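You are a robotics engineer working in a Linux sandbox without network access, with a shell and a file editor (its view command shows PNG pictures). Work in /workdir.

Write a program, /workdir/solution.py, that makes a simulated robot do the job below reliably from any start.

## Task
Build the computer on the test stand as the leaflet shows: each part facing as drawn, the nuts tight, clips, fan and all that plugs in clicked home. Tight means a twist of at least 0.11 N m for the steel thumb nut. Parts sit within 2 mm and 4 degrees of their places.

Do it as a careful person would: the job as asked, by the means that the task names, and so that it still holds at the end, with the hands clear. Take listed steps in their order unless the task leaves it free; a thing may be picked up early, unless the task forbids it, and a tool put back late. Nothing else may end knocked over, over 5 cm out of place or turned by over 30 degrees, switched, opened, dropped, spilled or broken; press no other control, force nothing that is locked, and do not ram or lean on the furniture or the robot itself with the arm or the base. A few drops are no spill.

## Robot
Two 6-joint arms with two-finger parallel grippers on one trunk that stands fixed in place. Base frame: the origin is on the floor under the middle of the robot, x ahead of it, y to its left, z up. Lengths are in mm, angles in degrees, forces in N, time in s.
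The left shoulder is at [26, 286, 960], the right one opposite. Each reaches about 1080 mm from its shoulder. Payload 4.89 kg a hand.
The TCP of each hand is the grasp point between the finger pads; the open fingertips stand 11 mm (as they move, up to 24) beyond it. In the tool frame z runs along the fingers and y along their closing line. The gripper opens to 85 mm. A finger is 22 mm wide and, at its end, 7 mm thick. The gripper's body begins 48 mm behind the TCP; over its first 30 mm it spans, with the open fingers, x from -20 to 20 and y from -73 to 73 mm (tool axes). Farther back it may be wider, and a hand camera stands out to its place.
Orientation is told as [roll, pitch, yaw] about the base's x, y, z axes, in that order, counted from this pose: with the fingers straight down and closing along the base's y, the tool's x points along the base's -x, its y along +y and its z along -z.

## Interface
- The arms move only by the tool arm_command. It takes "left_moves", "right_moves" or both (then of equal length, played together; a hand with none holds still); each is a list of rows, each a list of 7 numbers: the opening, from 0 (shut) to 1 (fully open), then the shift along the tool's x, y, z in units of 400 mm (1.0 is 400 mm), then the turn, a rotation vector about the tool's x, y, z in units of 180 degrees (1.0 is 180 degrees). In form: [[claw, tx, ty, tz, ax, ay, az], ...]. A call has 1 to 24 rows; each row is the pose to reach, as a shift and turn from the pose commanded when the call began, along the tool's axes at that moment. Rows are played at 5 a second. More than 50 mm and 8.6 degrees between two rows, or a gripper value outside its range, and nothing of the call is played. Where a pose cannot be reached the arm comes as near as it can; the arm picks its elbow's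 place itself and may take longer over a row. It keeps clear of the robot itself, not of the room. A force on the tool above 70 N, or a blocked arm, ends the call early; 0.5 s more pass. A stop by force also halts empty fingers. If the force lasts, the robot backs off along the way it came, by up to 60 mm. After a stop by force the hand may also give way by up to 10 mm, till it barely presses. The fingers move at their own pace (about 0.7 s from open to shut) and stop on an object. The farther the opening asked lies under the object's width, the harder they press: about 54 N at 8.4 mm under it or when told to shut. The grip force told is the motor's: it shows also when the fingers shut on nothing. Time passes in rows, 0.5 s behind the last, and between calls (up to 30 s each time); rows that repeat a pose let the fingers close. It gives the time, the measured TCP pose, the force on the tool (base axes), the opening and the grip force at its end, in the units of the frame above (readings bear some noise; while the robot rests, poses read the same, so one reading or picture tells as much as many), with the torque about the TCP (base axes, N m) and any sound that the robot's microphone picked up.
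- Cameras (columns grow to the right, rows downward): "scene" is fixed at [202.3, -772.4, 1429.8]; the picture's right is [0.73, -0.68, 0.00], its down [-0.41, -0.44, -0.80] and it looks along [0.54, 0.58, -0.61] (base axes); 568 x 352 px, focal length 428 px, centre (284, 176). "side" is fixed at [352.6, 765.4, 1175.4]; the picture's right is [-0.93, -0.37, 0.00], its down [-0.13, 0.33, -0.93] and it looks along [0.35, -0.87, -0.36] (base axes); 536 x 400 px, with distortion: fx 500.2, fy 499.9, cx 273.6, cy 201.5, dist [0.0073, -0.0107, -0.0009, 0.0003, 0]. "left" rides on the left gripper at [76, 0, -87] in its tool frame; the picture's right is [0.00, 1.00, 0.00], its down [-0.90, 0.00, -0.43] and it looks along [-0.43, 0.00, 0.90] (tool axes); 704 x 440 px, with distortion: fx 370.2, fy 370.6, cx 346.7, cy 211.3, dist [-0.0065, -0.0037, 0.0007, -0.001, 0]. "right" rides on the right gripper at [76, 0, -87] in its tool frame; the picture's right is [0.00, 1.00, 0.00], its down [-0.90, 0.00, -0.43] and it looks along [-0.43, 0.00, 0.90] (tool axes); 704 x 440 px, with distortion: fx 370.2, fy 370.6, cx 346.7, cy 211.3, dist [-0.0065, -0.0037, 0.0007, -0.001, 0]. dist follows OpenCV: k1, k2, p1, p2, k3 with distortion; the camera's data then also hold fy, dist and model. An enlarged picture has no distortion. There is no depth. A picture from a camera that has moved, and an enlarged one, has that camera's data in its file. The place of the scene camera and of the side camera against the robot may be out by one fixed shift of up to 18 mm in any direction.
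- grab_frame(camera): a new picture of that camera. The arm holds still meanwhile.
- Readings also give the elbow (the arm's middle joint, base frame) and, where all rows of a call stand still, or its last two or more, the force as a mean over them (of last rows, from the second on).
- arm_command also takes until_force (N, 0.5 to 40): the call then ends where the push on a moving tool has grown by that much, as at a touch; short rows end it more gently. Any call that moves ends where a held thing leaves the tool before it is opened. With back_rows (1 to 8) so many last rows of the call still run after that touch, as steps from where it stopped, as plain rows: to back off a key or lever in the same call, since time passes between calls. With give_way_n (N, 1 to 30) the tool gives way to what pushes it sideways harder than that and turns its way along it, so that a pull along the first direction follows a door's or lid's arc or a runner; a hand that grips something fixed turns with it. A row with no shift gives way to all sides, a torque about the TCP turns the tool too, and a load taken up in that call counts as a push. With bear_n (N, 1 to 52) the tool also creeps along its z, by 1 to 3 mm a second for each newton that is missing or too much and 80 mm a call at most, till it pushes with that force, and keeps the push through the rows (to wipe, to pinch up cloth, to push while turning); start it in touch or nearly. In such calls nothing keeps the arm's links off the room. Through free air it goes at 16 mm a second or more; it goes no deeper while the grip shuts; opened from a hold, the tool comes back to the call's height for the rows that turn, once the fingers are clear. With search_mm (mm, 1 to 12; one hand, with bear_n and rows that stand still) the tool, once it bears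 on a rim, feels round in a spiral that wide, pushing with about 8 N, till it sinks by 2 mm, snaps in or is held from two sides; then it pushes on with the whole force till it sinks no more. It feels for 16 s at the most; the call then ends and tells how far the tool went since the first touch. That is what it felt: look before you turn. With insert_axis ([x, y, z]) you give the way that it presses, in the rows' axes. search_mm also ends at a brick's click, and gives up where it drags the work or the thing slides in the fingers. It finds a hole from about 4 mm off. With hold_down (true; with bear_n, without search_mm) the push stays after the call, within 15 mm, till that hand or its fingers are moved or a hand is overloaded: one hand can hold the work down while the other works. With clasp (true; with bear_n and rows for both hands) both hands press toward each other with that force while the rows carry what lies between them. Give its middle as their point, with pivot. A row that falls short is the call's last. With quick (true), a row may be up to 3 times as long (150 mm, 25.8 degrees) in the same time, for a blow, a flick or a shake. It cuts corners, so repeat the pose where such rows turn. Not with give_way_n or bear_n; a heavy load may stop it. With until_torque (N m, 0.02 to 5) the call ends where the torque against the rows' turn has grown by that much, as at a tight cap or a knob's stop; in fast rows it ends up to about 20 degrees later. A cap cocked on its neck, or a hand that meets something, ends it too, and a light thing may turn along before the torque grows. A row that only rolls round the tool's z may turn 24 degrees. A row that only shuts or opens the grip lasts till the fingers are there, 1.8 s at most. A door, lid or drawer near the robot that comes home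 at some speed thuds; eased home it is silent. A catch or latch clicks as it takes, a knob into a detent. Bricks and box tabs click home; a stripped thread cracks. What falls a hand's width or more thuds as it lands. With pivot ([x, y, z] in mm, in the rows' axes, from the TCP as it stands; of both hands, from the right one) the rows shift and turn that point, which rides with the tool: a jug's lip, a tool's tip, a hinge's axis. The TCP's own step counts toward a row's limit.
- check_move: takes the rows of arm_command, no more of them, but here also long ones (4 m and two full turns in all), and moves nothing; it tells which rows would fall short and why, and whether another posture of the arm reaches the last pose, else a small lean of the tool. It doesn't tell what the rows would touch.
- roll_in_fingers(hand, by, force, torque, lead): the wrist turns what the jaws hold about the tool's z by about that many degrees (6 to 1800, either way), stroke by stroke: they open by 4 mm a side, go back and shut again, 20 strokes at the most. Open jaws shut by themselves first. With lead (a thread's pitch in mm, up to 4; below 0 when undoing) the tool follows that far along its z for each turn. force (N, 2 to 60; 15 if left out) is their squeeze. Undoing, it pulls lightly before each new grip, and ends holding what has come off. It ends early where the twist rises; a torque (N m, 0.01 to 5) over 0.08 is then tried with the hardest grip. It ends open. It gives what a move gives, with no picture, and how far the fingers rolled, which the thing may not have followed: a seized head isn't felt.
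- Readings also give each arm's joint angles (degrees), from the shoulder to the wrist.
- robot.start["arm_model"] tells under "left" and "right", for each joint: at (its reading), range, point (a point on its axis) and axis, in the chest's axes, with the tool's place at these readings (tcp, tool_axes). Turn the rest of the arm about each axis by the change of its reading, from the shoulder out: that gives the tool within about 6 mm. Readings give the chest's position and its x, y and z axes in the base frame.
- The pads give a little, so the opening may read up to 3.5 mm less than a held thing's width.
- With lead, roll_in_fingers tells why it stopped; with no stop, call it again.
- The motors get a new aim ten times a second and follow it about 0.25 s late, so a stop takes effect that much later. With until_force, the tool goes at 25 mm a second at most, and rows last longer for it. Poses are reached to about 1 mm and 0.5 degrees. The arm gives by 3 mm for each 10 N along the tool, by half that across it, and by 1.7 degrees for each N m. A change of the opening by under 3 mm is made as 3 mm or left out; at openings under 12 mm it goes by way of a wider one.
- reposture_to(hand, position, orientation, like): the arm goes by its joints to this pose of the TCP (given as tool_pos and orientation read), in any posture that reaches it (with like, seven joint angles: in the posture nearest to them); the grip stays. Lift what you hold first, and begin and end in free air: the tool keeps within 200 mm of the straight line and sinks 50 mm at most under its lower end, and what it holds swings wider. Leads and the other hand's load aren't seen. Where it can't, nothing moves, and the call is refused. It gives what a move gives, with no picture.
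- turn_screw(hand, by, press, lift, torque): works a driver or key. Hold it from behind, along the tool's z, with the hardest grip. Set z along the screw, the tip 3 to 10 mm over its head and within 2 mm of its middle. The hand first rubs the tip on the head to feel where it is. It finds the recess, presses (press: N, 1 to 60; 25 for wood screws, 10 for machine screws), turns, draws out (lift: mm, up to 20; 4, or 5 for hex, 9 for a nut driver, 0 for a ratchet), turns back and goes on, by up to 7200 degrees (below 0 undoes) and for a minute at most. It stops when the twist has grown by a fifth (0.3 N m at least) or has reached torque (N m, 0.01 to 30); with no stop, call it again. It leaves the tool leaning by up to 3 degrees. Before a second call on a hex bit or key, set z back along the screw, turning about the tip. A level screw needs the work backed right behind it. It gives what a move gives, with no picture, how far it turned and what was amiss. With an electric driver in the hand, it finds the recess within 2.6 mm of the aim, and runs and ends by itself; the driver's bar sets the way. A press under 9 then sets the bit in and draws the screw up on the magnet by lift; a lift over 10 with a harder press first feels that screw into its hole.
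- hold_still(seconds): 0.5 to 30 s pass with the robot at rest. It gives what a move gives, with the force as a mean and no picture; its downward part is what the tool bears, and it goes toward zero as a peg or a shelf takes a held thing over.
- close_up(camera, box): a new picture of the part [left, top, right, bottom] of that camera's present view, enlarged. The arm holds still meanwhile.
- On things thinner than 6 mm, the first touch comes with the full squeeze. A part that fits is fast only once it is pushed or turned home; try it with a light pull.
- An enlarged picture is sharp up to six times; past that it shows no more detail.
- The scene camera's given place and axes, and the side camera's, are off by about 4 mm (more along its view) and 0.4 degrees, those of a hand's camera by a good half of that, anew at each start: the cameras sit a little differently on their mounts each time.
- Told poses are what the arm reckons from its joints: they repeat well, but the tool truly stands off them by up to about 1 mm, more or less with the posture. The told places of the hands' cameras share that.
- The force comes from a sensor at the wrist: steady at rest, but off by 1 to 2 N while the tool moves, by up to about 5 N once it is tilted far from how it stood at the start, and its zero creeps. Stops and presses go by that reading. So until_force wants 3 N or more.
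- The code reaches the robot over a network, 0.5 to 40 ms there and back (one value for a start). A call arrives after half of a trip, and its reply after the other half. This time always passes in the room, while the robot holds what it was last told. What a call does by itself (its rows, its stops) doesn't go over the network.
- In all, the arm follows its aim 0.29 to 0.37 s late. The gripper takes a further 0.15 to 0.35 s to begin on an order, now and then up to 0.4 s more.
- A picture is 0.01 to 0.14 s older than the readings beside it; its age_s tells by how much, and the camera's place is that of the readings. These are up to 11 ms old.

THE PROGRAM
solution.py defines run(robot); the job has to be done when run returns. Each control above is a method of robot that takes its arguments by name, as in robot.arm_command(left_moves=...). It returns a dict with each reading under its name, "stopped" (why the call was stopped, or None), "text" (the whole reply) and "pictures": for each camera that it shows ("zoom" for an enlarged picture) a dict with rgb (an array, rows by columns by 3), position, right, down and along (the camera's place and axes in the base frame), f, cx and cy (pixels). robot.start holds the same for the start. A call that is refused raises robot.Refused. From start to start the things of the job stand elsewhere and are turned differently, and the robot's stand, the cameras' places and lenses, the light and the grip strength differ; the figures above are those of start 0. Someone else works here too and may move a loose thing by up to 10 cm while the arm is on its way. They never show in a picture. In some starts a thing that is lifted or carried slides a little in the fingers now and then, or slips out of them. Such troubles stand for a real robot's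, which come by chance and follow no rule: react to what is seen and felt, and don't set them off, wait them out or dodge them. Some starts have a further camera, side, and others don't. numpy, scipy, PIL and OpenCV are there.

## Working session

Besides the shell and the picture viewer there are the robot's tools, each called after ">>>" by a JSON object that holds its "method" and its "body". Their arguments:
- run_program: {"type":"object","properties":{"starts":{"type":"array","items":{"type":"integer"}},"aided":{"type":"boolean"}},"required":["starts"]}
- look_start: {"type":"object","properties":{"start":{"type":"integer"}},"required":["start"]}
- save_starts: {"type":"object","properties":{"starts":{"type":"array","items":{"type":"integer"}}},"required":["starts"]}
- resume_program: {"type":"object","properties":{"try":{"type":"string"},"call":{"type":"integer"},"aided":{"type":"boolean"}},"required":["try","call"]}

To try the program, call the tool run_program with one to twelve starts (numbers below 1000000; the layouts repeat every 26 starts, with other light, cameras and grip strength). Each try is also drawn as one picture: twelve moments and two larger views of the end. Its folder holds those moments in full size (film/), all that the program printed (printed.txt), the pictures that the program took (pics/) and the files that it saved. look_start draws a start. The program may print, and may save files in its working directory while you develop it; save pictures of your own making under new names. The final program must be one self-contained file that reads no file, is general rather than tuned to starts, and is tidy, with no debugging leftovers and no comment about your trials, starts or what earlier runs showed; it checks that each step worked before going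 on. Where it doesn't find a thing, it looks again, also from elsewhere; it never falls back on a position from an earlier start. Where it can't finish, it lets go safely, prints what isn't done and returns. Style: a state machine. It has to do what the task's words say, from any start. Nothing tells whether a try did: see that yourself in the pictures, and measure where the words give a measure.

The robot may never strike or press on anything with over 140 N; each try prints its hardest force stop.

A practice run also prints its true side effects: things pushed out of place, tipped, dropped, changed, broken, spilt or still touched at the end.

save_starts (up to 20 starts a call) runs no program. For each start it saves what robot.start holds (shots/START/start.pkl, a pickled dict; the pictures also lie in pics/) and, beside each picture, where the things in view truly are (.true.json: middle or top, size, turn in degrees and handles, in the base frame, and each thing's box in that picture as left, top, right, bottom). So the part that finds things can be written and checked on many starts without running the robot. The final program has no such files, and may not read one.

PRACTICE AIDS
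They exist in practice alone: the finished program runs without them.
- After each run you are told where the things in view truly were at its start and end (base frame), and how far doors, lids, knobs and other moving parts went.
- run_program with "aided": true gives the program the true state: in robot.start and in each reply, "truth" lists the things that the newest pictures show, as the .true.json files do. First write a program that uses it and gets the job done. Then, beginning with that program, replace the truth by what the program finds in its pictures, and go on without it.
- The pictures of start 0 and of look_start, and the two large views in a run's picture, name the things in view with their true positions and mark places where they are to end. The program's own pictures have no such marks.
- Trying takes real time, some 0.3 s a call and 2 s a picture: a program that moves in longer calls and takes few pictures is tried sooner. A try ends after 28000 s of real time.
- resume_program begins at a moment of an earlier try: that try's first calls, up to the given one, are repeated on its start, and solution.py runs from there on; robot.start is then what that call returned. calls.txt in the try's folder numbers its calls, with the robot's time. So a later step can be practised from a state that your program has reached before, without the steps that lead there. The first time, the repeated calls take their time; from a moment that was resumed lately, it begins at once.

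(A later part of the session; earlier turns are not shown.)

View /workdir/v/a.png

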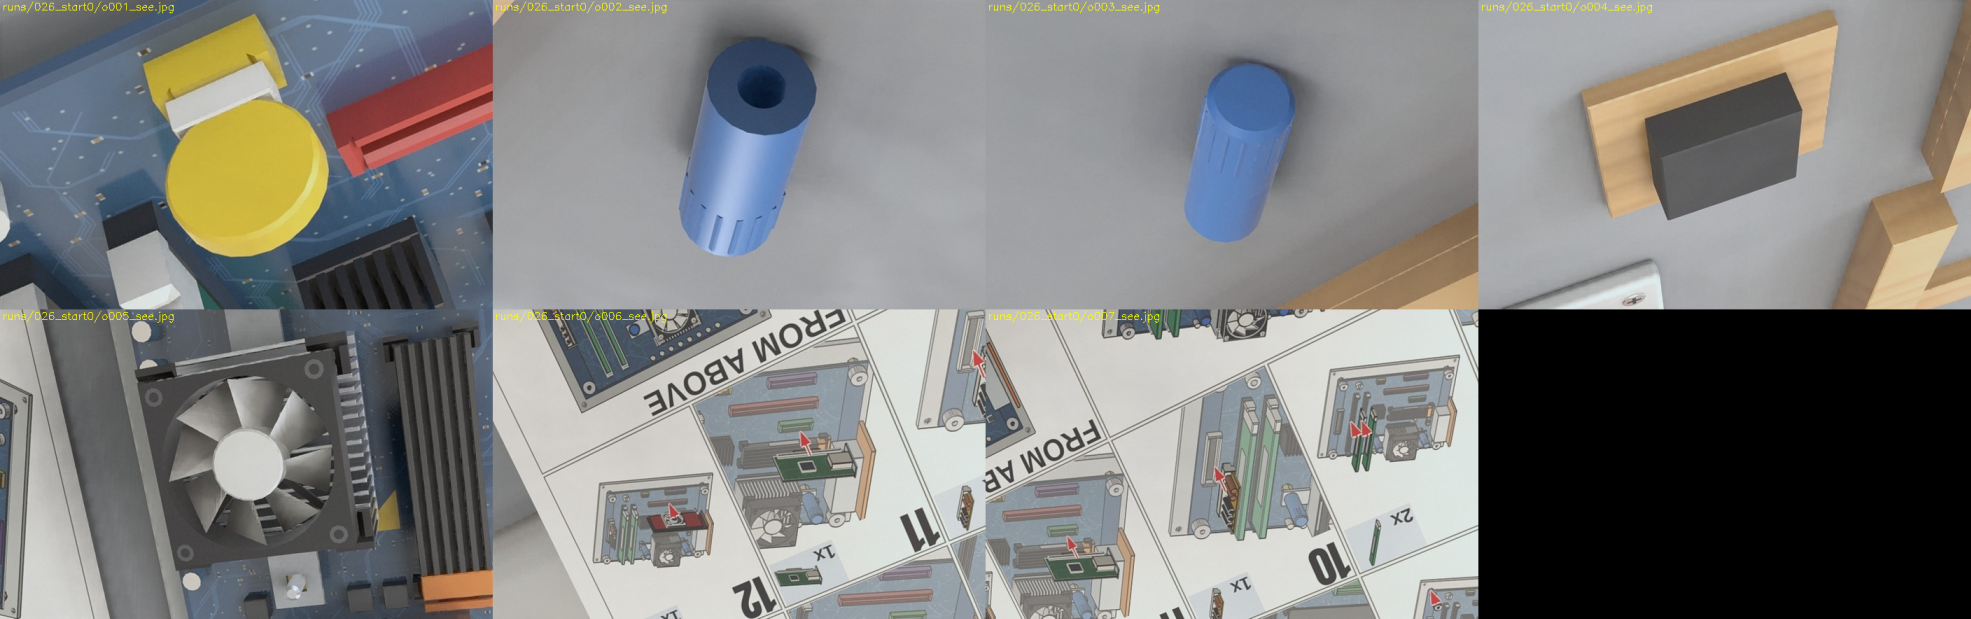

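```bash
cd /workdir && ls && wc -l src/*.py exp/*.py tools/*.py && cat src/a_geom.py src/b_kin.py
```

```text
exp
pics
runs
shots
solution.py
src
start0
tools
v
   119 src/a_geom.py
    82 src/b_kin.py
   118 src/c_solid.py
   209 src/d_models.py
   258 src/e_fit.py
    82 src/f_clear.py
   108 src/g_arm.py
    70 src/h_travel.py
    31 src/i_calib.py
   133 exp/base.py
    25 exp/dev.py
    25 exp/e1.py
    42 exp/e2.py
     9 exp/e3.py
    12 exp/e4.py
    24 exp/e5.py
    17 exp/e6.py
    14 exp/e7.py
     8 exp/e8.py
    47 exp/survey.py
    20 tools/base0.py
     6 tools/build.py
    68 tools/gather.py
    31 tools/groups.py
    39 tools/lib.py
    15 tools/mont.py
    37 tools/ortho.py
   109 tools/pfit.py
     9 tools/show.py
    12 tools/sv.py
    16 tools/t_cal.py
    13 tools/t_cal2.py
    12 tools/t_kin.py
    54 tools/t_pad.py
  1874 total
import itertools
import math

import cv2
import numpy as np
from scipy import ndimage
from scipy.spatial import ConvexHull
from scipy.spatial.transform import Rotation

# ----------------------------------------------------------------------------
# Geometry.  Poses are 4x4 matrices; lengths are in mm and angles in degrees.
# ----------------------------------------------------------------------------

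EX, EY, EZ = np.eye(3)
FINGERS_DOWN = np.diag([-1.0, 1.0, -1.0])


def vec(*values):
    return np.array(values, float)


def unit(v):
    v = np.asarray(v, float)
    return v / max(np.linalg.norm(v), 1e-12)


def cross(a, b):
    return np.array([a[1] * b[2] - a[2] * b[1], a[2] * b[0] - a[0] * b[2], a[0] * b[1] - a[1] * b[0]])


def rot_from_vector(v):
    """Rotation matrix of a rotation vector given in degrees."""
    return cv2.Rodrigues(np.radians(np.asarray(v, float)))[0]


def rot_vector(rotation):
    """Rotation vector, in degrees, of a rotation matrix."""
    return Rotation.from_matrix(rotation[:3, :3]).as_rotvec(degrees=True)


def rot(axis, angle):
    return rot_from_vector(unit(axis) * angle)


def pose(position=(0, 0, 0), rotation=None):
    t = np.eye(4)
    t[:3, 3] = position
    if rotation is not None:
        t[:3, :3] = rotation
    return t


def inverse(t):
    return pose(-t[:3, :3].T @ t[:3, 3], t[:3, :3].T)


def apply(t, points):
    return np.asarray(points, float) @ t[:3, :3].T + t[:3, 3]


def shifted(t, offset):
    """The pose moved by an offset given in the parent frame."""
    return pose(t[:3, 3] + offset, t[:3, :3])


def turned(t, axis, angle, point=None):
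    """The pose turned about an axis of the parent frame through a point (its own origin by default)."""
    point = t[:3, 3] if point is None else np.asarray(point, float)
    r = rot(axis, angle)
    return pose(point + r @ (t[:3, 3] - point), r @ t[:3, :3])


def frame_zy(z, y):
    """Rotation with the given z axis and a y axis as near to the given one as can be."""
    z = unit(z)
    x = unit(cross(y, z))
    return np.column_stack([x, cross(z, x), z])


def angle_between(a, b):
    return math.degrees(math.acos(max(-1.0, min(1.0, float(unit(a) @ unit(b))))))


def rot_between(a, b):
    """The smallest rotation that takes direction a to direction b."""
    axis = cross(a, b)
    if np.linalg.norm(axis) < 1e-9:
        axis = cross(a, EX if abs(unit(a)[0]) < 0.9 else EY)
    return rot(axis, angle_between(a, b))


def distance(a, b):
    """Shift and turn between two poses."""
    cosine = (np.sum(a[:3, :3] * b[:3, :3]) - 1) / 2
    return float(np.linalg.norm(a[:3, 3] - b[:3, 3])), math.degrees(math.acos(max(-1.0, min(1.0, cosine))))


def blend(a, b, share):
    turn = rot_vector(a[:3, :3].T @ b[:3, :3])
    return pose(a[:3, 3] + share * (b[:3, 3] - a[:3, 3]), a[:3, :3] @ rot_from_vector(turn * share))


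def line_of_poses(a, b, step, turn_step):
    """Poses from a (left out) to b in even steps."""
    shift, turn = distance(a, b)
    count = max(1, math.ceil(max(shift / step, turn / turn_step) - 1e-9))
    return [blend(a, b, k / count) for k in range(1, count + 1)]


def wrap(angle):
    return (angle + 180.0) % 360.0 - 180.0


def heading(v):
    return math.degrees(math.atan2(v[1], v[0]))


def direction(angle):
    return vec(math.cos(math.radians(angle)), math.sin(math.radians(angle)), 0)


# ----------------------------------------------------------------------------
# Arm kinematics: base turn, three parallel joints and a wrist.
# ----------------------------------------------------------------------------

class Kinematics:
    """Closed-form kinematics of one arm, in the posture family that the arm starts in."""

    def __init__(self, model, chest):
        moving = [0, 1, 3, 4, 5, 6]
        points = apply(chest, np.array(model["point"])[moving])
        axes = np.array(model["axis"])[moving] @ chest[:3, :3].T
        tcp = apply(chest, model["tcp"])
        self.limits = np.array(model["range"])[moving]
        self.base = points[0]
        self.mirror = 1.0 if axes[0][2] > 0 else -1.0
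        across = unit(axes[1])

        def in_plane(a, b):
            return float(np.linalg.norm((b - a) - across * ((b - a) @ across)))

        self.upper = in_plane(points[1], points[2])
        self.fore = in_plane(points[2], points[3])
        self.offset = abs(float((points[4] - points[0]) @ across))
        self.wrist = abs(float((points[5] - points[4]) @ axes[4]))
        self.hand = abs(float((tcp - points[4]) @ axes[5]))

    def chain(self, q):
        """Tool pose, and the joint centres from the shoulder to the wrist."""
        m = self.mirror
        a1, a2, a3, a4, a5, a6 = np.radians(q)
        out = vec(math.cos(a1), m * math.sin(a1), 0)
        inward = vec(-math.sin(a1), m * math.cos(a1), 0)
        elbow = self.base + self.upper * (out * math.sin(a2) + EZ * math.cos(a2))
        first = elbow + self.fore * (out * math.sin(a2 + a3) + EZ * math.cos(a2 + a3))
        pitch = a2 + a3 - a4
        link = out * math.cos(pitch) - EZ * math.sin(pitch)
        down = -out * math.sin(pitch) - EZ * math.cos(pitch)
        second = first + inward * self.offset
        third = second + link * self.wrist
        z = down * math.sin(a5) + inward * math.cos(a5)
        side = inward * math.sin(a5) - down * math.cos(a5)
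        x = -link * math.cos(a6) + side * math.sin(a6)
        tool = pose(third + z * self.hand, np.column_stack([x, cross(z, x), z]))
        return tool, (self.base, elbow, first, second, third, inward)

    def forward(self, q):
        return self.chain(q)[0]

    def solve(self, tool):
        """Joint angles for a tool pose, or None out of reach.  Limits are judged by margin()."""
        m = self.mirror
        x, z = tool[:3, 0], tool[:3, 2]
        third = tool[:3, 3] - z * self.hand - self.base
        radius = math.hypot(third[0], third[1])
        if radius < self.offset + 1:
            return None
        a1 = math.atan2(m * third[1], third[0]) - math.asin(self.offset / radius)
        out = vec(math.cos(a1), m * math.sin(a1), 0)
        inward = vec(-math.sin(a1), m * math.cos(a1), 0)
        a5 = math.acos(max(-1.0, min(1.0, z @ inward)))
        pitch = math.atan2(-(z @ out), -z[2])
        link = out * math.cos(pitch) - EZ * math.sin(pitch)
        down = -out * math.sin(pitch) - EZ * math.cos(pitch)
        side = inward * math.sin(a5) - down * math.cos(a5)
        a6 = math.atan2(x @ side, -(x @ link))
        first = third - link * self.wrist
        reach, height = first @ out, first[2]
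        cosine = (reach ** 2 + height ** 2 - self.upper ** 2 - self.fore ** 2) / (2 * self.upper * self.fore)
        if abs(cosine) > 1:
            return None
        a3 = math.acos(cosine)
        a2 = math.atan2(reach, height) - math.atan2(self.fore * math.sin(a3), self.upper + self.fore * cosine)
        return np.degrees([a1, a2, a3, a2 + a3 - pitch, a5, a6])

    def margin(self, q):
        """Degrees to the nearest joint limit or singular posture."""
        if q is None:
            return -180.0
        to_limit = min(np.min(q - self.limits[:, 0]), np.min(self.limits[:, 1] - q))
        return float(min(to_limit, q[2] - 8.0, q[4] - 12.0))
```

```bash
cd /workdir && cat src/c_solid.py src/d_models.py
```

```text
# ----------------------------------------------------------------------------
# Shapes: every thing is a set of coloured convex solids.
# ----------------------------------------------------------------------------

class Solid:
    """A convex solid spanned between two polygons with equally many corners."""

    def __init__(self, lower, upper, colour, smooth=False):
        lower, upper = np.asarray(lower, float), np.asarray(upper, float)
        count = len(lower)
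        self.colour = np.asarray(colour, float)
        self.vertices = np.vstack([lower, upper])
        ring, after = np.arange(count), np.roll(np.arange(count), -1)
        caps = [np.cross(p - p.mean(0), p[after] - p.mean(0)).sum(0) for p in (lower, upper)]
        normals = np.vstack([np.cross(upper[after] - lower, upper - lower[after]), caps])
        anchors = np.vstack([lower, lower[:1], upper[:1]])
        normals /= np.linalg.norm(normals, axis=1, keepdims=True)
        normals *= np.sign(np.sum(normals * (anchors - self.vertices.mean(0)), axis=1))[:, None]
        self.normals, self.offsets = normals, np.sum(normals * anchors, axis=1)
        self.edge_ends = np.stack([np.vstack([lower, upper, lower]), np.vstack([lower[after], upper[after], upper])], 1)
        faces = np.stack([np.tile(ring, 3), np.r_[[count] * count, [count + 1] * count, np.roll(ring, 1)]], 1)
        self.edge_normals = normals[faces]
        self.edge_smooth = np.r_[np.zeros(2 * count, bool), np.full(count, smooth)]


def extrude(axis, span, polygon, colour, smooth=False, far_polygon=None):
    """A prism along axis 'x', 'y' or 'z'; the polygon lists the two other coordinates in their order."""
    index = "xyz".index(axis)
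    ends = (polygon, polygon if far_polygon is None else far_polygon)
    lower, upper = (np.insert(np.asarray(p, float), index, level, axis=1) for p, level in zip(ends, span))
    return Solid(lower, upper, colour, smooth)


def box(xs, ys, zs, colour):
    return extrude("z", zs, [(xs[0], ys[0]), (xs[1], ys[0]), (xs[1], ys[1]), (xs[0], ys[1])], colour)


def about(middle, size):
    return middle - size / 2, middle + size / 2


def cylinder(axis, span, centre, diameter, colour, far_diameter=None, sides=24):
    angles = (np.arange(sides) + 0.5) * 2 * np.pi / sides
    circle = np.column_stack([np.cos(angles), np.sin(angles)]) / 2
    far = diameter if far_diameter is None else far_diameter
    return extrude(axis, span, circle * diameter + centre, colour, sides > 8, circle * far + centre)


def wall(axis, span, inner, outer, zs, lead, colour):
    """A socket's wall along axis 'x' or 'y' with a lead-in (width, depth) at its inner top edge."""
    top_inner = inner + math.copysign(lead[0], outer - inner)
    profile = [(outer, zs[0]), (inner, zs[0]), (inner, zs[1] - lead[1]), (top_inner, zs[1]), (outer, zs[1])]
    return extrude(axis, span, profile, colour)


def socket(centre, inner, outer, zs, lead, colour, corners=None):
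    """Four walls round a rectangular pocket; with corners, only wall pieces that long at each corner."""
    solids = []
    for along, axis in enumerate("xy"):
        across = 1 - along
        low, high = about(centre[along], outer[along])
        spans = [(low, high)] if corners is None else [(low, low + corners[along]), (high - corners[along], high)]
        for span, sign in itertools.product(spans, (-0.5, 0.5)):
            solids.append(wall(axis, span, centre[across] + sign * inner[across],
                               centre[across] + sign * outer[across], zs, lead, colour))
    return solids


class Shape:
    """Solids for the eye, and boxes (x, y and z spans) for keeping clear."""

    def __init__(self, solids, hull=None):
        self.solids = solids
        self.colours = np.array([s.colour for s in solids])
        self.edge_ends = np.concatenate([s.edge_ends for s in solids])
        self.edge_normals = np.concatenate([s.edge_normals for s in solids])
        self.edge_smooth = np.concatenate([s.edge_smooth for s in solids])
        self.vertices = np.concatenate([s.vertices for s in solids])
        self.first_vertex = np.cumsum([0] + [len(s.vertices) for s in solids[:-1]])
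        self.low, self.high = self.vertices.min(0), self.vertices.max(0)
        self.centre = (self.low + self.high) / 2
        self.radius = float(np.linalg.norm(self.vertices - self.centre, axis=1).max())
        self.hull = np.array(hull if hull is not None else [list(zip(self.low, self.high))], float)


def trace(bodies, view, pixels):
    """Cast the rays of pixels into bodies, a list of (shape, pose).

    Gives for each ray the depth, the body's index (-1 for none), the colour and the normal of what it meets.
    """
    count = len(pixels)
    depth, owner = np.full(count, np.inf), np.full(count, -1)
    colour, normal = np.zeros((count, 3)), np.zeros((count, 3))
    rays = view.rays(pixels)
    for index, (shape, placed) in enumerate(bodies):
        corners, corner_depth = view.project(apply(placed, shape.vertices))
        behind = np.minimum.reduceat(corner_depth, shape.first_vertex) < 5
        low = np.minimum.reduceat(corners, shape.first_vertex)
        high = np.maximum.reduceat(corners, shape.first_vertex)
        near = ((pixels[:, 0] >= low[:, :1]) & (pixels[:, 0] <= high[:, :1])
                & (pixels[:, 1] >= low[:, 1:]) & (pixels[:, 1] <= high[:, 1:]) & ~behind[:, None])
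        origin = apply(inverse(placed), view.position)
        local = rays @ placed[:3, :3]
        for number in np.flatnonzero(near.any(1)):
            solid, which = shape.solids[number], np.flatnonzero(near[number])
            slope = local[which] @ solid.normals.T
            slope[np.abs(slope) < 1e-9] = 1e-9
            crossing = (solid.offsets - solid.normals @ origin) / slope
            entering = np.where(slope < 0, crossing, -np.inf)
            face = entering.argmax(1)
            enter = entering[np.arange(len(which)), face]
            hit = (enter < np.where(slope > 0, crossing, np.inf).min(1)) & (enter < depth[which]) & (enter > 0)
            which = which[hit]
            depth[which], owner[which], colour[which] = enter[hit], index, solid.colour
            normal[which] = solid.normals[face[hit]] @ placed[:3, :3].T
    return depth, owner, colour, normal


# ----------------------------------------------------------------------------
# The parts.  Each part's axes are the board's once it is fitted; its origin is the middle of what plugs in.
# Colours are given for a picture that is balanced so that the bench top is mid grey.
# ----------------------------------------------------------------------------

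BENCH = (128, 128, 128)
BLACK = (58, 58, 58)
HOLE = (35, 35, 35)
WHITE = (205, 203, 200)
PLATE = (180, 181, 178)
STEEL = (175, 175, 175)
ALUMINIUM = (175, 180, 184)
BRASS = (155, 130, 75)
GOLD = (175, 142, 60)
YELLOW = (210, 180, 56)
ORANGE = (205, 118, 56)
COPPER = (160, 100, 68)
WOOD = (175, 140, 95)
BOARD_BLUE = (68, 88, 114)
CLIP_BLUE = (61, 105, 175)
SLOT_RED = (185, 68, 63)
SLOT_GREEN = (72, 144, 86)
SLOT_PURPLE = (117, 80, 160)
CARD_RED = (135, 65, 62)
CARD_GREEN = (55, 100, 65)
CARD_PURPLE = (95, 68, 128)
CARD_GOLD = (140, 115, 48)
MEMORY_GREEN = (48, 122, 78)
CHIP_GREEN = (52, 80, 64)
PAD_GREY = (110, 110, 112)
FINGER_GREY = (55, 55, 57)

BOARD_THICKNESS = 2.4
BOARD_HOLES = list(itertools.product((-103.0, 103.0), (-83.0, 83.0)))
PROCESSOR_AT = (-22, 48)
STUDS_AT = [(-68, 48), (24, 48)]
STICK_AT = (-40, -2)
MEMORY_AT = [(52, 12), (73, 12)]
POWER_AT = (100, 5)
NETWORK_AT = (-50, -31)
GRAPHICS_AT = (-25, -56)
DIAGNOSTIC_AT = (-40, -84)
CELL_AT = (28, -83)
BEEPER_AT = (70, -78)


def square(size):
    return about(0, size)


def slab(centre, size, zs, colour):
    return box(about(centre[0], size[0]), about(centre[1], size[1]), zs, colour)


def decal(level):
    return level - 0.03, level + 0.03


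def board_shape():
    solids = [box(square(226), square(186), (-BOARD_THICKNESS, 0), BOARD_BLUE),
              box((-113, -89), (-5, 60.1), (0, 27.2), ALUMINIUM),
              slab(PROCESSOR_AT, (45, 45), (0, 3), BLACK),
              extrude("z", decal(0), [(-58, 14), (-44.6, 14), (-58, 27.4)], YELLOW),
              slab(STICK_AT, (76, 18), (0, 1), BLACK),
              box((-86, -82.8), about(STICK_AT[1], 22.2), (0, 6.3), ORANGE),
              slab((25, -13), (22, 22), (0, 3), BLACK),
              cylinder("z", (0, 6.6), BEEPER_AT, 13.2, WHITE),
              cylinder("z", decal(6.6), BEEPER_AT, 5.6, (90, 90, 90))]
    for hole in BOARD_HOLES:
        solids += [cylinder("z", decal(0), hole, 12.1, WHITE), cylinder("z", decal(0.03), hole, 5.1, HOLE)]
    for centre in STUDS_AT:
        solids += [cylinder("z", (0, 12.1), centre, 10.1, BRASS, sides=6),
                   cylinder("z", (12.1, 26.4), centre, 5.1, STEEL),
                   cylinder("z", (26.4, 27.9), centre, 5.1, STEEL, 2.5)]
    solids += socket(PROCESSOR_AT, (38.3, 38.3), (45.2, 45.2), (3, 6.5), (1.2, 1.4), WHITE, (10.4, 10.4))
    solids += socket(STICK_AT, (81, 23), (86, 28), (0, 5.4), (1, 1.1), BLACK, (7.4, 7.4))
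    solids += socket(POWER_AT, (7.8, 50.8), (13.7, 56.7), (0, 6.5), (1.0, 1.0), WHITE)
    solids.append(slab(POWER_AT, (7.8, 50.8), (0, 0.6), BLACK))
    for centre in MEMORY_AT:
        solids += socket(centre, (2.6, 134), (8.5, 142), (0, 6.4), (1, 1), BLACK)
        solids += [wall("x", about(centre[0], 8.5), centre[1] + sign * 67.0, centre[1] + sign * 71, (6.4, 16.1),
                        (2.0, 2.0), colour) for sign, colour in ((-1, WHITE), (1, BLACK))]
    for centre, length, colour in ((NETWORK_AT, 26.7, SLOT_GREEN), (GRAPHICS_AT, 80.7, SLOT_RED),
                                   (DIAGNOSTIC_AT, 40.7, SLOT_PURPLE), (CELL_AT, 10.7, YELLOW)):
        solids += socket(centre, (length, 2.6), (length + 5.8, 8.6), (0, 6.45), (1, 1), colour)
    solids += [slab((25 + k * 3.4, -13), (1.7, 22), (3, 17.2), BLACK) for k in range(-3, 4)]
    solids += [cylinder("z", (0, 8.5), (12 * k - 66, 86), 6.5, STEEL, sides=16) for k in range(8)]
    solids += [slab((-80, y), (8, 8), (0, 5.1), BLACK) for y in (18, 30, 66)]
    return Shape(solids)


def stand_shape():
    """The test stand; its origin lies on the bench under the middle of the four studs."""
    solids = [box(square(249.6), (-104.7, 104.2), (4.8, 6), PLATE), box((-122, -118), (-14, 69), (6, 52), ORANGE)]
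    for hole in BOARD_HOLES:
        solids += [cylinder("z", (6, 18), hole, 10, BRASS, sides=6), cylinder("z", (18, 26.6), hole, 4.05, STEEL),
                   cylinder("z", (26.6, 28.1), hole, 4.05, STEEL, 2)]
    return Shape(solids)


def nut_shape():
    return Shape([cylinder("z", (0, 10), (0, 0), 16.15, STEEL), cylinder("z", (-0.03, 10.03), (0, 0), 4.6, HOLE, sides=16)])


def processor_shape():
    return Shape([box(square(37.5), square(37.5), (0, 1.3), CHIP_GREEN),
                  box(square(33.1), square(33.1), (1.3, 4.6), WHITE),
                  extrude("z", decal(4.6), [(-15.9, -15.9), (-3, -15.9), (-15.9, -3)], YELLOW)])


def stick_shape():
    return Shape([box((-40, -32), square(22.1), (0, 9.7), ORANGE), box((-32, 40), square(22.1), (0, 6.9), BLACK)]
                 + [box((-32, 40), about(4 * k - 10, 2.15), (6.9, 9.7), BLACK) for k in range(6)])


def cooler_shape():
    solids = [box(square(29.8), square(29.8), (0, 3), COPPER), box(square(58.1), square(58.1), (3, 6.7), ALUMINIUM)]
    solids += [box(about(3.55 * k, 1.3), square(58.1), (6.7, 32.1), ALUMINIUM) for k in range(-8, 9)]
    for sign in (-1, 1):
        solids += [box((sign * 29, sign * 54.1), square(16.15), (3, 6.1), ALUMINIUM),
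                   slab((sign * 46, 0), (5.95, 5.95), (2.97, 6.13), (90, 90, 90))]
    return Shape(solids + socket((0, 0), (50.9, 50.9), (58, 58), (32.1, 36.1), (1.5, 1.5), BLACK, (10.5, 10.5)))


def clip_shape():
    return Shape([cylinder("z", (0, 33), (0, 0), 13, CLIP_BLUE), cylinder("z", (33, 34), (0, 0), 13, CLIP_BLUE, 11),
                  cylinder("z", decal(0), (0, 0), 5.8, (14, 38, 76), sides=16)])


def fan_shape():
    return Shape([box(square(50.1), square(50.1), (0, 15), BLACK),
                  cylinder("z", (-0.03, 15.03), (0, 0), 46, (85, 85, 82)),
                  cylinder("z", decal(15.03), (0, 0), 19, WHITE)])


def memory_shape():
    return Shape([box(square(1.9), square(133.4), (0, 5.9), GOLD),
                  box(square(6.35), (-54, 66.7), (5.9, 31), MEMORY_GREEN),
                  box(square(6.35), (-66.7, -54), (5.9, 31), WHITE)])


def power_shape():
    return Shape([box(square(6.7), square(50.1), (0, 6.1), WHITE), box(square(10.6), square(52.2), (6.1, 14.1), WHITE),
                  box((-3.1, -1.1), square(52.1), (14.1, 38), CARD_GOLD),
                  box(decal(-3.1), square(44.4), (17.7, 34.1), WHITE)]
                 + [cylinder("z", (14.1, 35), (2, y), 5.9, COPPER if y < 0 else BLACK, sides=16)
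                    for y in (-20, -12, 4, 12, 20)])


def card_solids(plug, length, height, colour):
    """What the cards share: plug, board, the black strip over the plug and the bracket."""
    return [box(square(plug), square(2), (0, 5.7), GOLD),
            box(square(length), square(2), (5.7, height - 0.2), colour),
            box(square(length - 8), square(6.3), (5.7, 9.3), BLACK),
            box((-length / 2 - 1.6, -length / 2), (-9.1, 3.1), (6.1, height), ALUMINIUM)]


def network_shape():
    return Shape(card_solids(26, 70.3, 43.7, CARD_GREEN) + [box((-35.1, -15), (-8.1, -1), (17.5, 33.4), STEEL),
                                                            box((0, 14), (-2.6, -1), (19.8, 33.2), BLACK)])


def graphics_shape():
    return Shape(card_solids(80.3, 120.3, 57.6, CARD_RED) + [box((-55.2, 56), (-5.1, -1), (8, 53.2), SLOT_RED),
                                                             box((-13, 29), (-12, -5.1), (9.6, 51.6), BLACK)])


def diagnostic_shape():
    return Shape(card_solids(40.2, 70.3, 39.7, CARD_PURPLE) + [box((0, 26.1), (-5, -1), (17.7, 35.4), BLACK)])


def cell_shape():
    return Shape([box(square(10), square(2), (0, 5.7), GOLD), box(square(14.1), square(6.1), (5.7, 10.3), WHITE),
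                  cylinder("y", square(4.4), (0, 19.7), 20.8, YELLOW, sides=32)])


def beeper_shape():
    return Shape([cylinder("z", (0, 1), (0, 0), 2.7, GOLD, 5, sides=16), cylinder("z", (1, 6.1), (0, 0), 5, GOLD, sides=16),
                  cylinder("z", (6.1, 17.4), (0, 0), 12.5, BLACK)])


def fingertip_reach(opening):
    """How far the fingertips stand beyond the TCP."""
    return math.sqrt(57.5 ** 2 - (opening / 2 - 5.7) ** 2) - 33.2


def pad_shape(opening):
    """The two finger pads, in the tool's frame."""
    tip, half, radius, length = fingertip_reach(opening), 10.95, 4.75, 37.35
    arc = [(half - radius + radius * math.cos(a), tip - radius + radius * math.sin(a))
           for a in np.radians(np.linspace(0, 90, 7))]
    outline = [(half, tip - length)] + arc + [(-x, z) for x, z in arc[::-1]] + [(-half, tip - length)]
    face, rubber = opening / 2, 1.53
    solids = []
    for sign in (-1, 1):
        solids += [extrude("y", (sign * face, sign * (face + rubber)), outline, FINGER_GREY, True),
                   extrude("y", (sign * (face + rubber), sign * (face + 6.6)), outline, PAD_GREY, True)]
    return Shape(solids)


def finger_shape(opening):
    """The fingers behind the pads, as far as they stand in the own camera's way."""
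    tip, face = fingertip_reach(opening), opening / 2
    profile = [(6.6, -38), (6.6, -6.2), (11.6, -6.2), (13.9, -11.2), (13.9, -38)]
    knuckle = [(2, -56), (1.2, -37.5), (15, -37.5), (47 - 0.14 * opening, -48), (47 - 0.14 * opening, -56)]
    return Shape([extrude("x", square(width), [(sign * (face + y), tip + z) for y, z in outline], FINGER_GREY)
                  for sign in (-1, 1) for width, outline in ((14.4, profile), (27, knuckle))])
```

```bash
cd /workdir && cat src/e_fit.py src/f_clear.py
```

```text
# ----------------------------------------------------------------------------
# Pictures, and fitting shapes to their edges.
# ----------------------------------------------------------------------------

def colour_features(rgb):
    """Log brightness, and two colour ratios that shading leaves alone."""
    logs = np.log(np.maximum(np.asarray(rgb, np.float32), 0) + np.float32(12))
    red, green, blue = logs[..., 0], logs[..., 1], logs[..., 2]
    return np.stack([(red + green + blue) / 3, red - green, (red + green) / 2 - blue], -1)


class View:
    """One undistorted picture with its camera; camera is the pose of right, down and along."""

    def __init__(self, rgb, focal, centre, camera, gain):
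        self.rgb, self.focal, self.centre, self.camera, self.gain = rgb, focal, np.asarray(centre, float), camera, gain
        self.height, self.width = rgb.shape[:2]
        self.up = EZ
        self.blockers = []
        self.arm = self.tool = None
        self._features = {}

    @property
    def position(self):
        return self.camera[:3, 3]

    def project(self, points):
        local = (np.asarray(points, float) - self.position) @ self.camera[:3, :3]
        depth = local[..., 2]
        return self.centre + self.focal * local[..., :2] / np.maximum(depth, 1.0)[..., None], depth

    def rays(self, pixels):
        flat = (np.asarray(pixels, float) - self.centre) / self.focal
        return np.concatenate([flat, np.ones(flat.shape[:-1] + (1,))], -1) @ self.camera[:3, :3].T

    def on_level(self, pixels, level):
        rays = self.rays(pixels)
        return self.position + rays * ((level - self.position[2]) / np.minimum(rays[..., 2:], -1e-3))

    def holds(self, pixels, border=0):
        return ((pixels[..., 0] >= border) & (pixels[..., 0] <= self.width - 1 - border)
                & (pixels[..., 1] >= border) & (pixels[..., 1] <= self.height - 1 - border))

    def scale_at(self, point):
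        """Pixels to the millimetre at a point."""
        return self.focal / max(float((point - self.position) @ self.camera[:3, 2]), 20.0)

    def features(self, stride=1):
        if stride not in self._features:
            self._features[stride] = colour_features(cv2.GaussianBlur(self.rgb * self.gain, (0, 0), 0.8 * stride))
        return self._features[stride]

    def grain(self, stride):
        """The size of feature steps that noise makes."""
        rows = self.features(stride)[::8]
        return float(np.percentile(np.linalg.norm(rows[:, 2 * stride:] - rows[:, :-2 * stride], axis=2), 50))

    def sample(self, pixels, stride=1):
        grid = pixels.astype(np.float32).reshape(len(pixels), -1, 2)
        values = cv2.remap(self.features(stride), grid, None, cv2.INTER_LINEAR, borderMode=cv2.BORDER_REPLICATE)
        return values.reshape(pixels.shape[:-1] + (3,))


def expected_features(colour, normal, up):
    """Features of a surface colour under light from above; a fourth value tells how much the shade may vary."""
    lit = np.clip(normal @ up, 0, 1)[:, None]
    return np.hstack([colour_features(colour * (0.62 + 0.38 * lit)), 1.7 - 0.7 * lit])


def colour_match(seen, expected):
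    """From 1 for a colour as expected down to 0; shade and gloss are allowed for."""
    hue, slack = expected[..., 1:3], expected[..., 3]
    tint = np.linalg.norm(hue, axis=-1)
    scale = np.clip(np.sum(seen[..., 1:] * hue, -1) / np.maximum(tint ** 2, 1e-3), 0.6, 1.3)
    off_colour = np.sum((seen[..., 1:] - scale[..., None] * hue) ** 2, -1) / (0.10 * slack + 0.10 * tint) ** 2
    off_brightness = (np.maximum(np.abs(seen[..., 0] - expected[..., 0]) / slack - 0.15, 0) / 0.33) ** 2
    return np.exp(-0.5 * (off_colour + off_brightness))


class EdgeSamples:
    """Points on the edges that a placed shape shows in a view, with the evidence found across each."""

    def __init__(self, shape, placed, view, reach, others=(), budget=500, region=None):
        self.view = view
        pixels_per_mm = view.scale_at(apply(placed, shape.centre) if region is None else region[0])
        self.stride = int(min(4, max(1, math.ceil(reach * pixels_per_mm / 16))))
        self._place(shape, placed, budget, region)
        if len(self.points):
            self._keep_visible([(shape, placed)] + list(others) + view.blockers)
        self.count = len(self.points)
        if self.count:
            self._measure(int(min(24, max(4, reach * pixels_per_mm / self.stride))))

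    def _place(self, shape, placed, budget, region):
        view = self.view
        eye = apply(inverse(placed), view.position)
        facing = np.einsum("efk,ek->ef", shape.edge_normals, eye - shape.edge_ends.mean(1)) > 0
        edges = np.flatnonzero(np.where(shape.edge_smooth, facing[:, 0] != facing[:, 1], facing.any(1)))
        ends = apply(placed, shape.edge_ends[edges])
        pixels, _ = view.project(ends)
        lengths = np.minimum(np.linalg.norm(pixels[:, 1] - pixels[:, 0], axis=1), 4000)
        bounds = np.r_[0, np.cumsum(lengths)]
        marks = np.arange(1.0, bounds[-1], 3.0)
        which = np.searchsorted(bounds, marks) - 1
        share = (marks - bounds[which]) / lengths[which]
        tangents = (ends[:, 1] - ends[:, 0])[which]
        points = ends[which, 0] + share[:, None] * tangents
        pixels, depth = view.project(points)
        keep = view.holds(pixels, 4) & (depth > 20)
        if region is not None:
            keep &= np.linalg.norm(points - region[0], axis=1) < region[1]
        keep = np.flatnonzero(keep)
        keep = keep[::max(1, len(keep) // (2 * budget))]
        self.edge, self.share = edges[which[keep]], share[keep]
        self.points, self.pixels, self.depth = points[keep], pixels[keep], depth[keep]
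        along = view.project(self.points + tangents[keep] * 1e-3)[0] - self.pixels
        along /= np.maximum(np.linalg.norm(along, axis=1, keepdims=True), 1e-12)
        self.across = np.column_stack([-along[:, 1], along[:, 0]])

    def _keep_visible(self, bodies):
        count = len(self.points)
        gap = 1.5 * self.stride
        sides = np.vstack([self.pixels - gap * self.across, self.pixels + gap * self.across])
        depth, owner, colour, normal = trace(bodies, self.view, sides)
        expected = expected_features(colour, normal, self.view.up).reshape(2, count, 4)
        depth, owner, normal = depth.reshape(2, count), owner.reshape(2, count), normal.reshape(2, count, 3)
        slack = 0.4 + 5 * gap * self.depth / self.view.focal
        behind = np.minimum(depth - self.depth, 1e3)
        keep = (behind.min(0) > -slack) & ((np.abs(behind) < slack) & (owner == 0)).any(0)
        known = owner >= 0
        change = np.linalg.norm((expected[0] - expected[1])[:, :3], axis=1)
        crease = np.sum(normal[0] * normal[1], axis=1) < 0.9
        keep &= ~known.all(0) | (change > 0.08) | crease | (behind.max(0) > 2 * slack + 1)
        self.clear = np.where(known.all(0), np.clip(change / 0.35, 0.25, 1.0), 1.0)[keep]
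        self.expected, self.known = expected[:, keep], known[:, keep]
        for name in ("edge", "share", "points", "pixels", "depth", "across"):
            setattr(self, name, getattr(self, name)[keep])

    def _measure(self, steps):
        """Score each place along each sample's cross line as that sample's edge."""
        stride, rim = self.stride, 3
        line = np.arange(-steps - rim, steps + rim + 1) * float(stride)
        along = np.column_stack([self.across[:, 1], -self.across[:, 0]])[:, None] * stride
        pixels = self.pixels[:, None] + line[None, :, None] * self.across[:, None]
        profile = sum(self.view.sample(pixels + k * along, stride) for k in (-1.5, 0, 1.5)) / 3
        slope = np.linalg.norm(profile[:, 2:] - profile[:, :-2], axis=2)[:, rim - 2:len(line) - rim]
        before, here, after = slope[:, :-2], slope[:, 1:-1], slope[:, 2:]
        peak = (here >= before) & (here > after)
        self.offsets = line[rim:-rim] + stride * peak * 0.5 * (before - after) / np.minimum(before - 2 * here + after, -1e-6)
        floor = 0.02 + 2 * self.view.grain(stride)
        strength = here ** 2 / (here ** 2 + (1.5 * floor) ** 2) * (here > floor)
        sides = (profile[:, :-2 * rim], profile[:, 2 * rim:])
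        match = [colour_match(side, self.expected[k][:, None]) for k, side in enumerate(sides)]
        for k in (0, 1):
            other = colour_match(sides[k], self.expected[1 - k][:, None])
            match[k] = np.where(self.known[k][:, None], match[k], 1 - 0.4 * other)
        self.scores = peak * strength * (0.05 + 0.95 * match[0] * match[1]) * self.view.holds(pixels[:, rim:-rim], 2)

    def pixel_gradient(self):
        """Change of each sample's place along its cross line for a shift of its point."""
        camera = self.view.camera[:3, :3]
        flat = (self.pixels - self.view.centre) / self.view.focal
        local = np.column_stack([self.across, -np.sum(self.across * flat, axis=1)])
        return (local * (self.view.focal / self.depth)[:, None]) @ camera.T

    def jacobian(self, pivot):
        """The same for a shift of the shape and a turn, in degrees, about a pivot."""
        gradient = self.pixel_gradient()
        return np.hstack([gradient, np.radians(np.cross(self.points - pivot, gradient))])

    def pull(self, predicted, spread):
        """Where each sample's edge most likely lies, and how sure that is."""
        near = self.scores * np.exp(-0.5 * ((self.offsets - predicted[:, None]) / spread) ** 2)
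        total = near.sum(1)
        return (near * self.offsets).sum(1) / np.maximum(total, 1e-9), self.clear * total / (total + 0.25)

    def agreement(self, tolerance):
        """For each sample, the score of an edge within the tolerance, in pixels, of its place."""
        return (self.scores * (np.abs(self.offsets) <= tolerance)).max(1)


def moved(placed, change, pivot):
    """The pose after a change of a shift and a turn about a pivot."""
    turn = rot_from_vector(change[3:])
    return pose(pivot + change[:3] + turn @ (placed[:3, 3] - pivot), turn @ placed[:3, :3])


def change_between(start, end, pivot):
    """The change that moved() needs to take start to end."""
    step = end @ inverse(start)
    return np.r_[apply(step, pivot) - pivot, rot_vector(step)]


def stiffness(shift, turn, axes=None):
    """Information matrix for spreads along and about the given axes (the base's by default)."""
    axes = np.eye(3) if axes is None else axes[:3, :3]
    matrix = np.zeros((6, 6))
    for block, spread in ((slice(0, 3), shift), (slice(3, 6), turn)):
        matrix[block, block] = axes @ np.diag(np.broadcast_to(np.asarray(spread, float), 3) ** -2.0) @ axes.T
    return matrix


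def anneal(terms, information, bias, first_spread):
    """Solve for the change that lays samples on edges; terms are (samples, jacobian), spreads in mm."""
    change = np.zeros(len(bias))
    matrix = information
    for spread in np.geomspace(first_spread, first_spread / 3.5, 6):
        matrix, target = information.copy(), bias.copy()
        for samples, jacobian in terms:
            pixels = max(spread * samples.view.focal / float(np.median(samples.depth)), 0.9 * samples.stride)
            found, sureness = samples.pull(jacobian @ change, pixels)
            weight = sureness / pixels ** 2 * min(1.0, 60.0 / samples.count)
            matrix += jacobian.T @ (jacobian * weight[:, None])
            target += jacobian.T @ (weight * found)
        change = np.linalg.solve(matrix, target)
    return change, matrix


class Fit:
    """The result of fitting: the pose, the share of edges confirmed, and the spread left in mm and degrees."""

    def __init__(self, placed, quality, count, spread):
        self.pose, self.quality, self.count, self.spread = placed, quality, count, spread


def fit_shape(shape, start, views, reach, prior=None, others=(), region=None, budget=500, finest=0.6):
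    """Lay a shape's edges on those in the views, from a start that is within reach (mm).

    prior is (pose, information); region is (point, radius) and limits the edges used.
    """
    anchor, information = prior if prior is not None else (start, stiffness(3 * reach, 12))
    placed, matrix = start, information
    reaches = [reach]
    while reaches[-1] > finest:
        reaches.append(max(reaches[-1] * 0.5, finest))
    for reach in reaches:
        pivot = apply(placed, shape.centre) if region is None else region[0]
        found = [EdgeSamples(shape, placed, view, reach, others, budget, region) for view in views]
        terms = [(samples, samples.jacobian(pivot)) for samples in found if samples.count > 3]
        bias = information @ change_between(placed, anchor, pivot)
        change, matrix = anneal(terms, information, bias, 0.6 * reach)
        placed = moved(placed, change, pivot)
    quality, count = edge_quality(shape, placed, views, others, region, budget, finest / 2)
    return Fit(placed, quality, count, np.sqrt(np.diag(np.linalg.inv(matrix))))


def edge_quality(shape, placed, views, others=(), region=None, budget=500, tolerance=0.3):
    """The share of a placed shape's edges that the views confirm, and the number of samples behind that."""
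    total = weight = 0.0
    for view in views:
        samples = EdgeSamples(shape, placed, view, tolerance, others, budget, region)
        if samples.count:
            pixels = max(1.2, tolerance * view.focal / float(np.median(samples.depth)))
            total += float(samples.clear @ np.minimum(samples.agreement(pixels) / 0.5, 1))
            weight += float(samples.clear.sum())
    return total / max(weight, 1.0), int(weight)


# ----------------------------------------------------------------------------
# Keeping clear: oriented boxes and the gaps between them.
# ----------------------------------------------------------------------------

class Boxes:
    """Oriented boxes; tags tell what each belongs to."""

    def __init__(self, centres, axes, halves, tags):
        self.centres, self.axes, self.halves, self.tags = centres, axes, halves, tags
        self.extents = np.einsum("nij,nj->ni", np.abs(axes), halves)

    @staticmethod
    def at(spans, poses, tag=None):
        """Boxes given as x, y and z spans, at each of the poses; tagged with the pose's number by default."""
        spans, poses = np.asarray(spans, float), np.reshape(poses, (-1, 4, 4))
        centres = np.einsum("pij,nj->pni", poses[:, :3, :3], spans.mean(2)) + poses[:, None, :3, 3]
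        tags = np.repeat(np.arange(len(poses)) if tag is None else [tag] * len(poses), len(spans))
        return Boxes(centres.reshape(-1, 3), np.repeat(poses[:, :3, :3], len(spans), 0),
                     np.tile(np.abs(spans[:, :, 1] - spans[:, :, 0]) / 2, (len(poses), 1)), tags)

    @staticmethod
    def joined(groups):
        return Boxes(*(np.concatenate([getattr(g, name) for g in groups]) for name in ("centres", "axes", "halves", "tags")))

    def near_pairs(self, other, within):
        """The pairs that may be nearer than within: own indices, the other's, and their gaps (below 0 in overlap)."""
        apart = np.abs(self.centres[:, None] - other.centres) - self.extents[:, None] - other.extents
        i, j = np.nonzero(apart.max(2) < within)
        turn = np.einsum("pki,pkj->pij", self.axes[i], other.axes[j])
        shift = np.einsum("pki,pk->pi", self.axes[i], other.centres[j] - self.centres[i])
        a, b, size = self.halves[i], other.halves[j], np.abs(turn)
        on_own = np.abs(shift) - a - np.einsum("pij,pj->pi", size, b)
        on_other = np.abs(np.einsum("pij,pi->pj", turn, shift)) - b - np.einsum("pij,pi->pj", size, a)
        one, two = [1, 2, 0], [2, 0, 1]
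        on_edges = (np.abs(shift[:, two, None] * turn[:, one] - shift[:, one, None] * turn[:, two])
                    - a[:, one, None] * size[:, two] - a[:, two, None] * size[:, one]
                    - b[:, None, one] * size[:, :, two] - b[:, None, two] * size[:, :, one])
        length = np.sqrt(np.maximum(1 - turn ** 2, 0))
        on_edges = np.where(length > 0.02, on_edges / np.maximum(length, 0.02), -1e9).reshape(-1, 9)
        return i, j, np.hstack([on_own, on_other, on_edges]).max(1)

    def gaps(self, other, within):
        """For each of the own tags 0, 1, ... the smallest gap to the other boxes, or within if that is less."""
        smallest = np.full(self.tags.max() + 1, float(within))
        i, _, gap = self.near_pairs(other, within)
        np.minimum.at(smallest, self.tags[i], gap)
        return smallest


def finger_spans(opening, squeezed=None):
    """Boxes round the fingers in the tool's frame; with squeezed, round all they sweep on shutting that far."""
    inner = (opening if squeezed is None else squeezed) / 2
    face, tip = opening / 2, fingertip_reach(2 * inner)
    spans = []
    for sign in (-1, 1):
        spans += [((-11, 11), (sign * inner, sign * (face + 7)), (tip - 39, tip)),
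                  ((-7.5, 7.5), (sign * (inner + 6), sign * (face + 13.2)), (tip - 41, tip - 6.3))]
    return spans


def body_spans(opening):
    """Boxes round the rest of the hand: knuckles, palm, housing, sensor box, camera, its stalk, and the wrist."""
    tip, knuckle, link = fingertip_reach(opening), 47 + 0.36 * opening, 66 + 0.13 * opening
    spans = [((-16, 16), (sign * opening / 2, sign * knuckle), (tip - 58, tip - 39)) for sign in (-1, 1)]
    return spans + [((-21, 21), (-link, link), (-96, tip - 58)), ((-38, 38), (-42, 42), (-165, -96)),
                    ((-57, -30), (-20, 20), (-122, -82)), ((60, 102), (-16, 16), (-117, -82)),
                    ((37, 70), (-8, 8), (-128, -100)), ((-41, 41), (-41, 41), (-295, -165))]


def link_boxes(kinematics, postures):
    """Boxes round upper arm, forearm and the two wrist links in each posture."""
    centres, axes, halves = [], [], []
    for q in postures:
        base, elbow, first, second, third, inward = kinematics.chain(q)[1]
        for a, b, radius, side in ((base + 138 * inward, elbow + 138 * inward, 65, inward), (elbow, first, 52, inward),
                                   (first, second, 46, third - second), (second, third, 46, inward)):
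            centres.append((a + b) / 2)
            axes.append(frame_zy(b - a, side))
            halves.append((radius, radius, np.linalg.norm(b - a) / 2 + radius + 8))
    return Boxes(np.array(centres), np.array(axes), np.array(halves), np.repeat(np.arange(len(postures)), 4))
```

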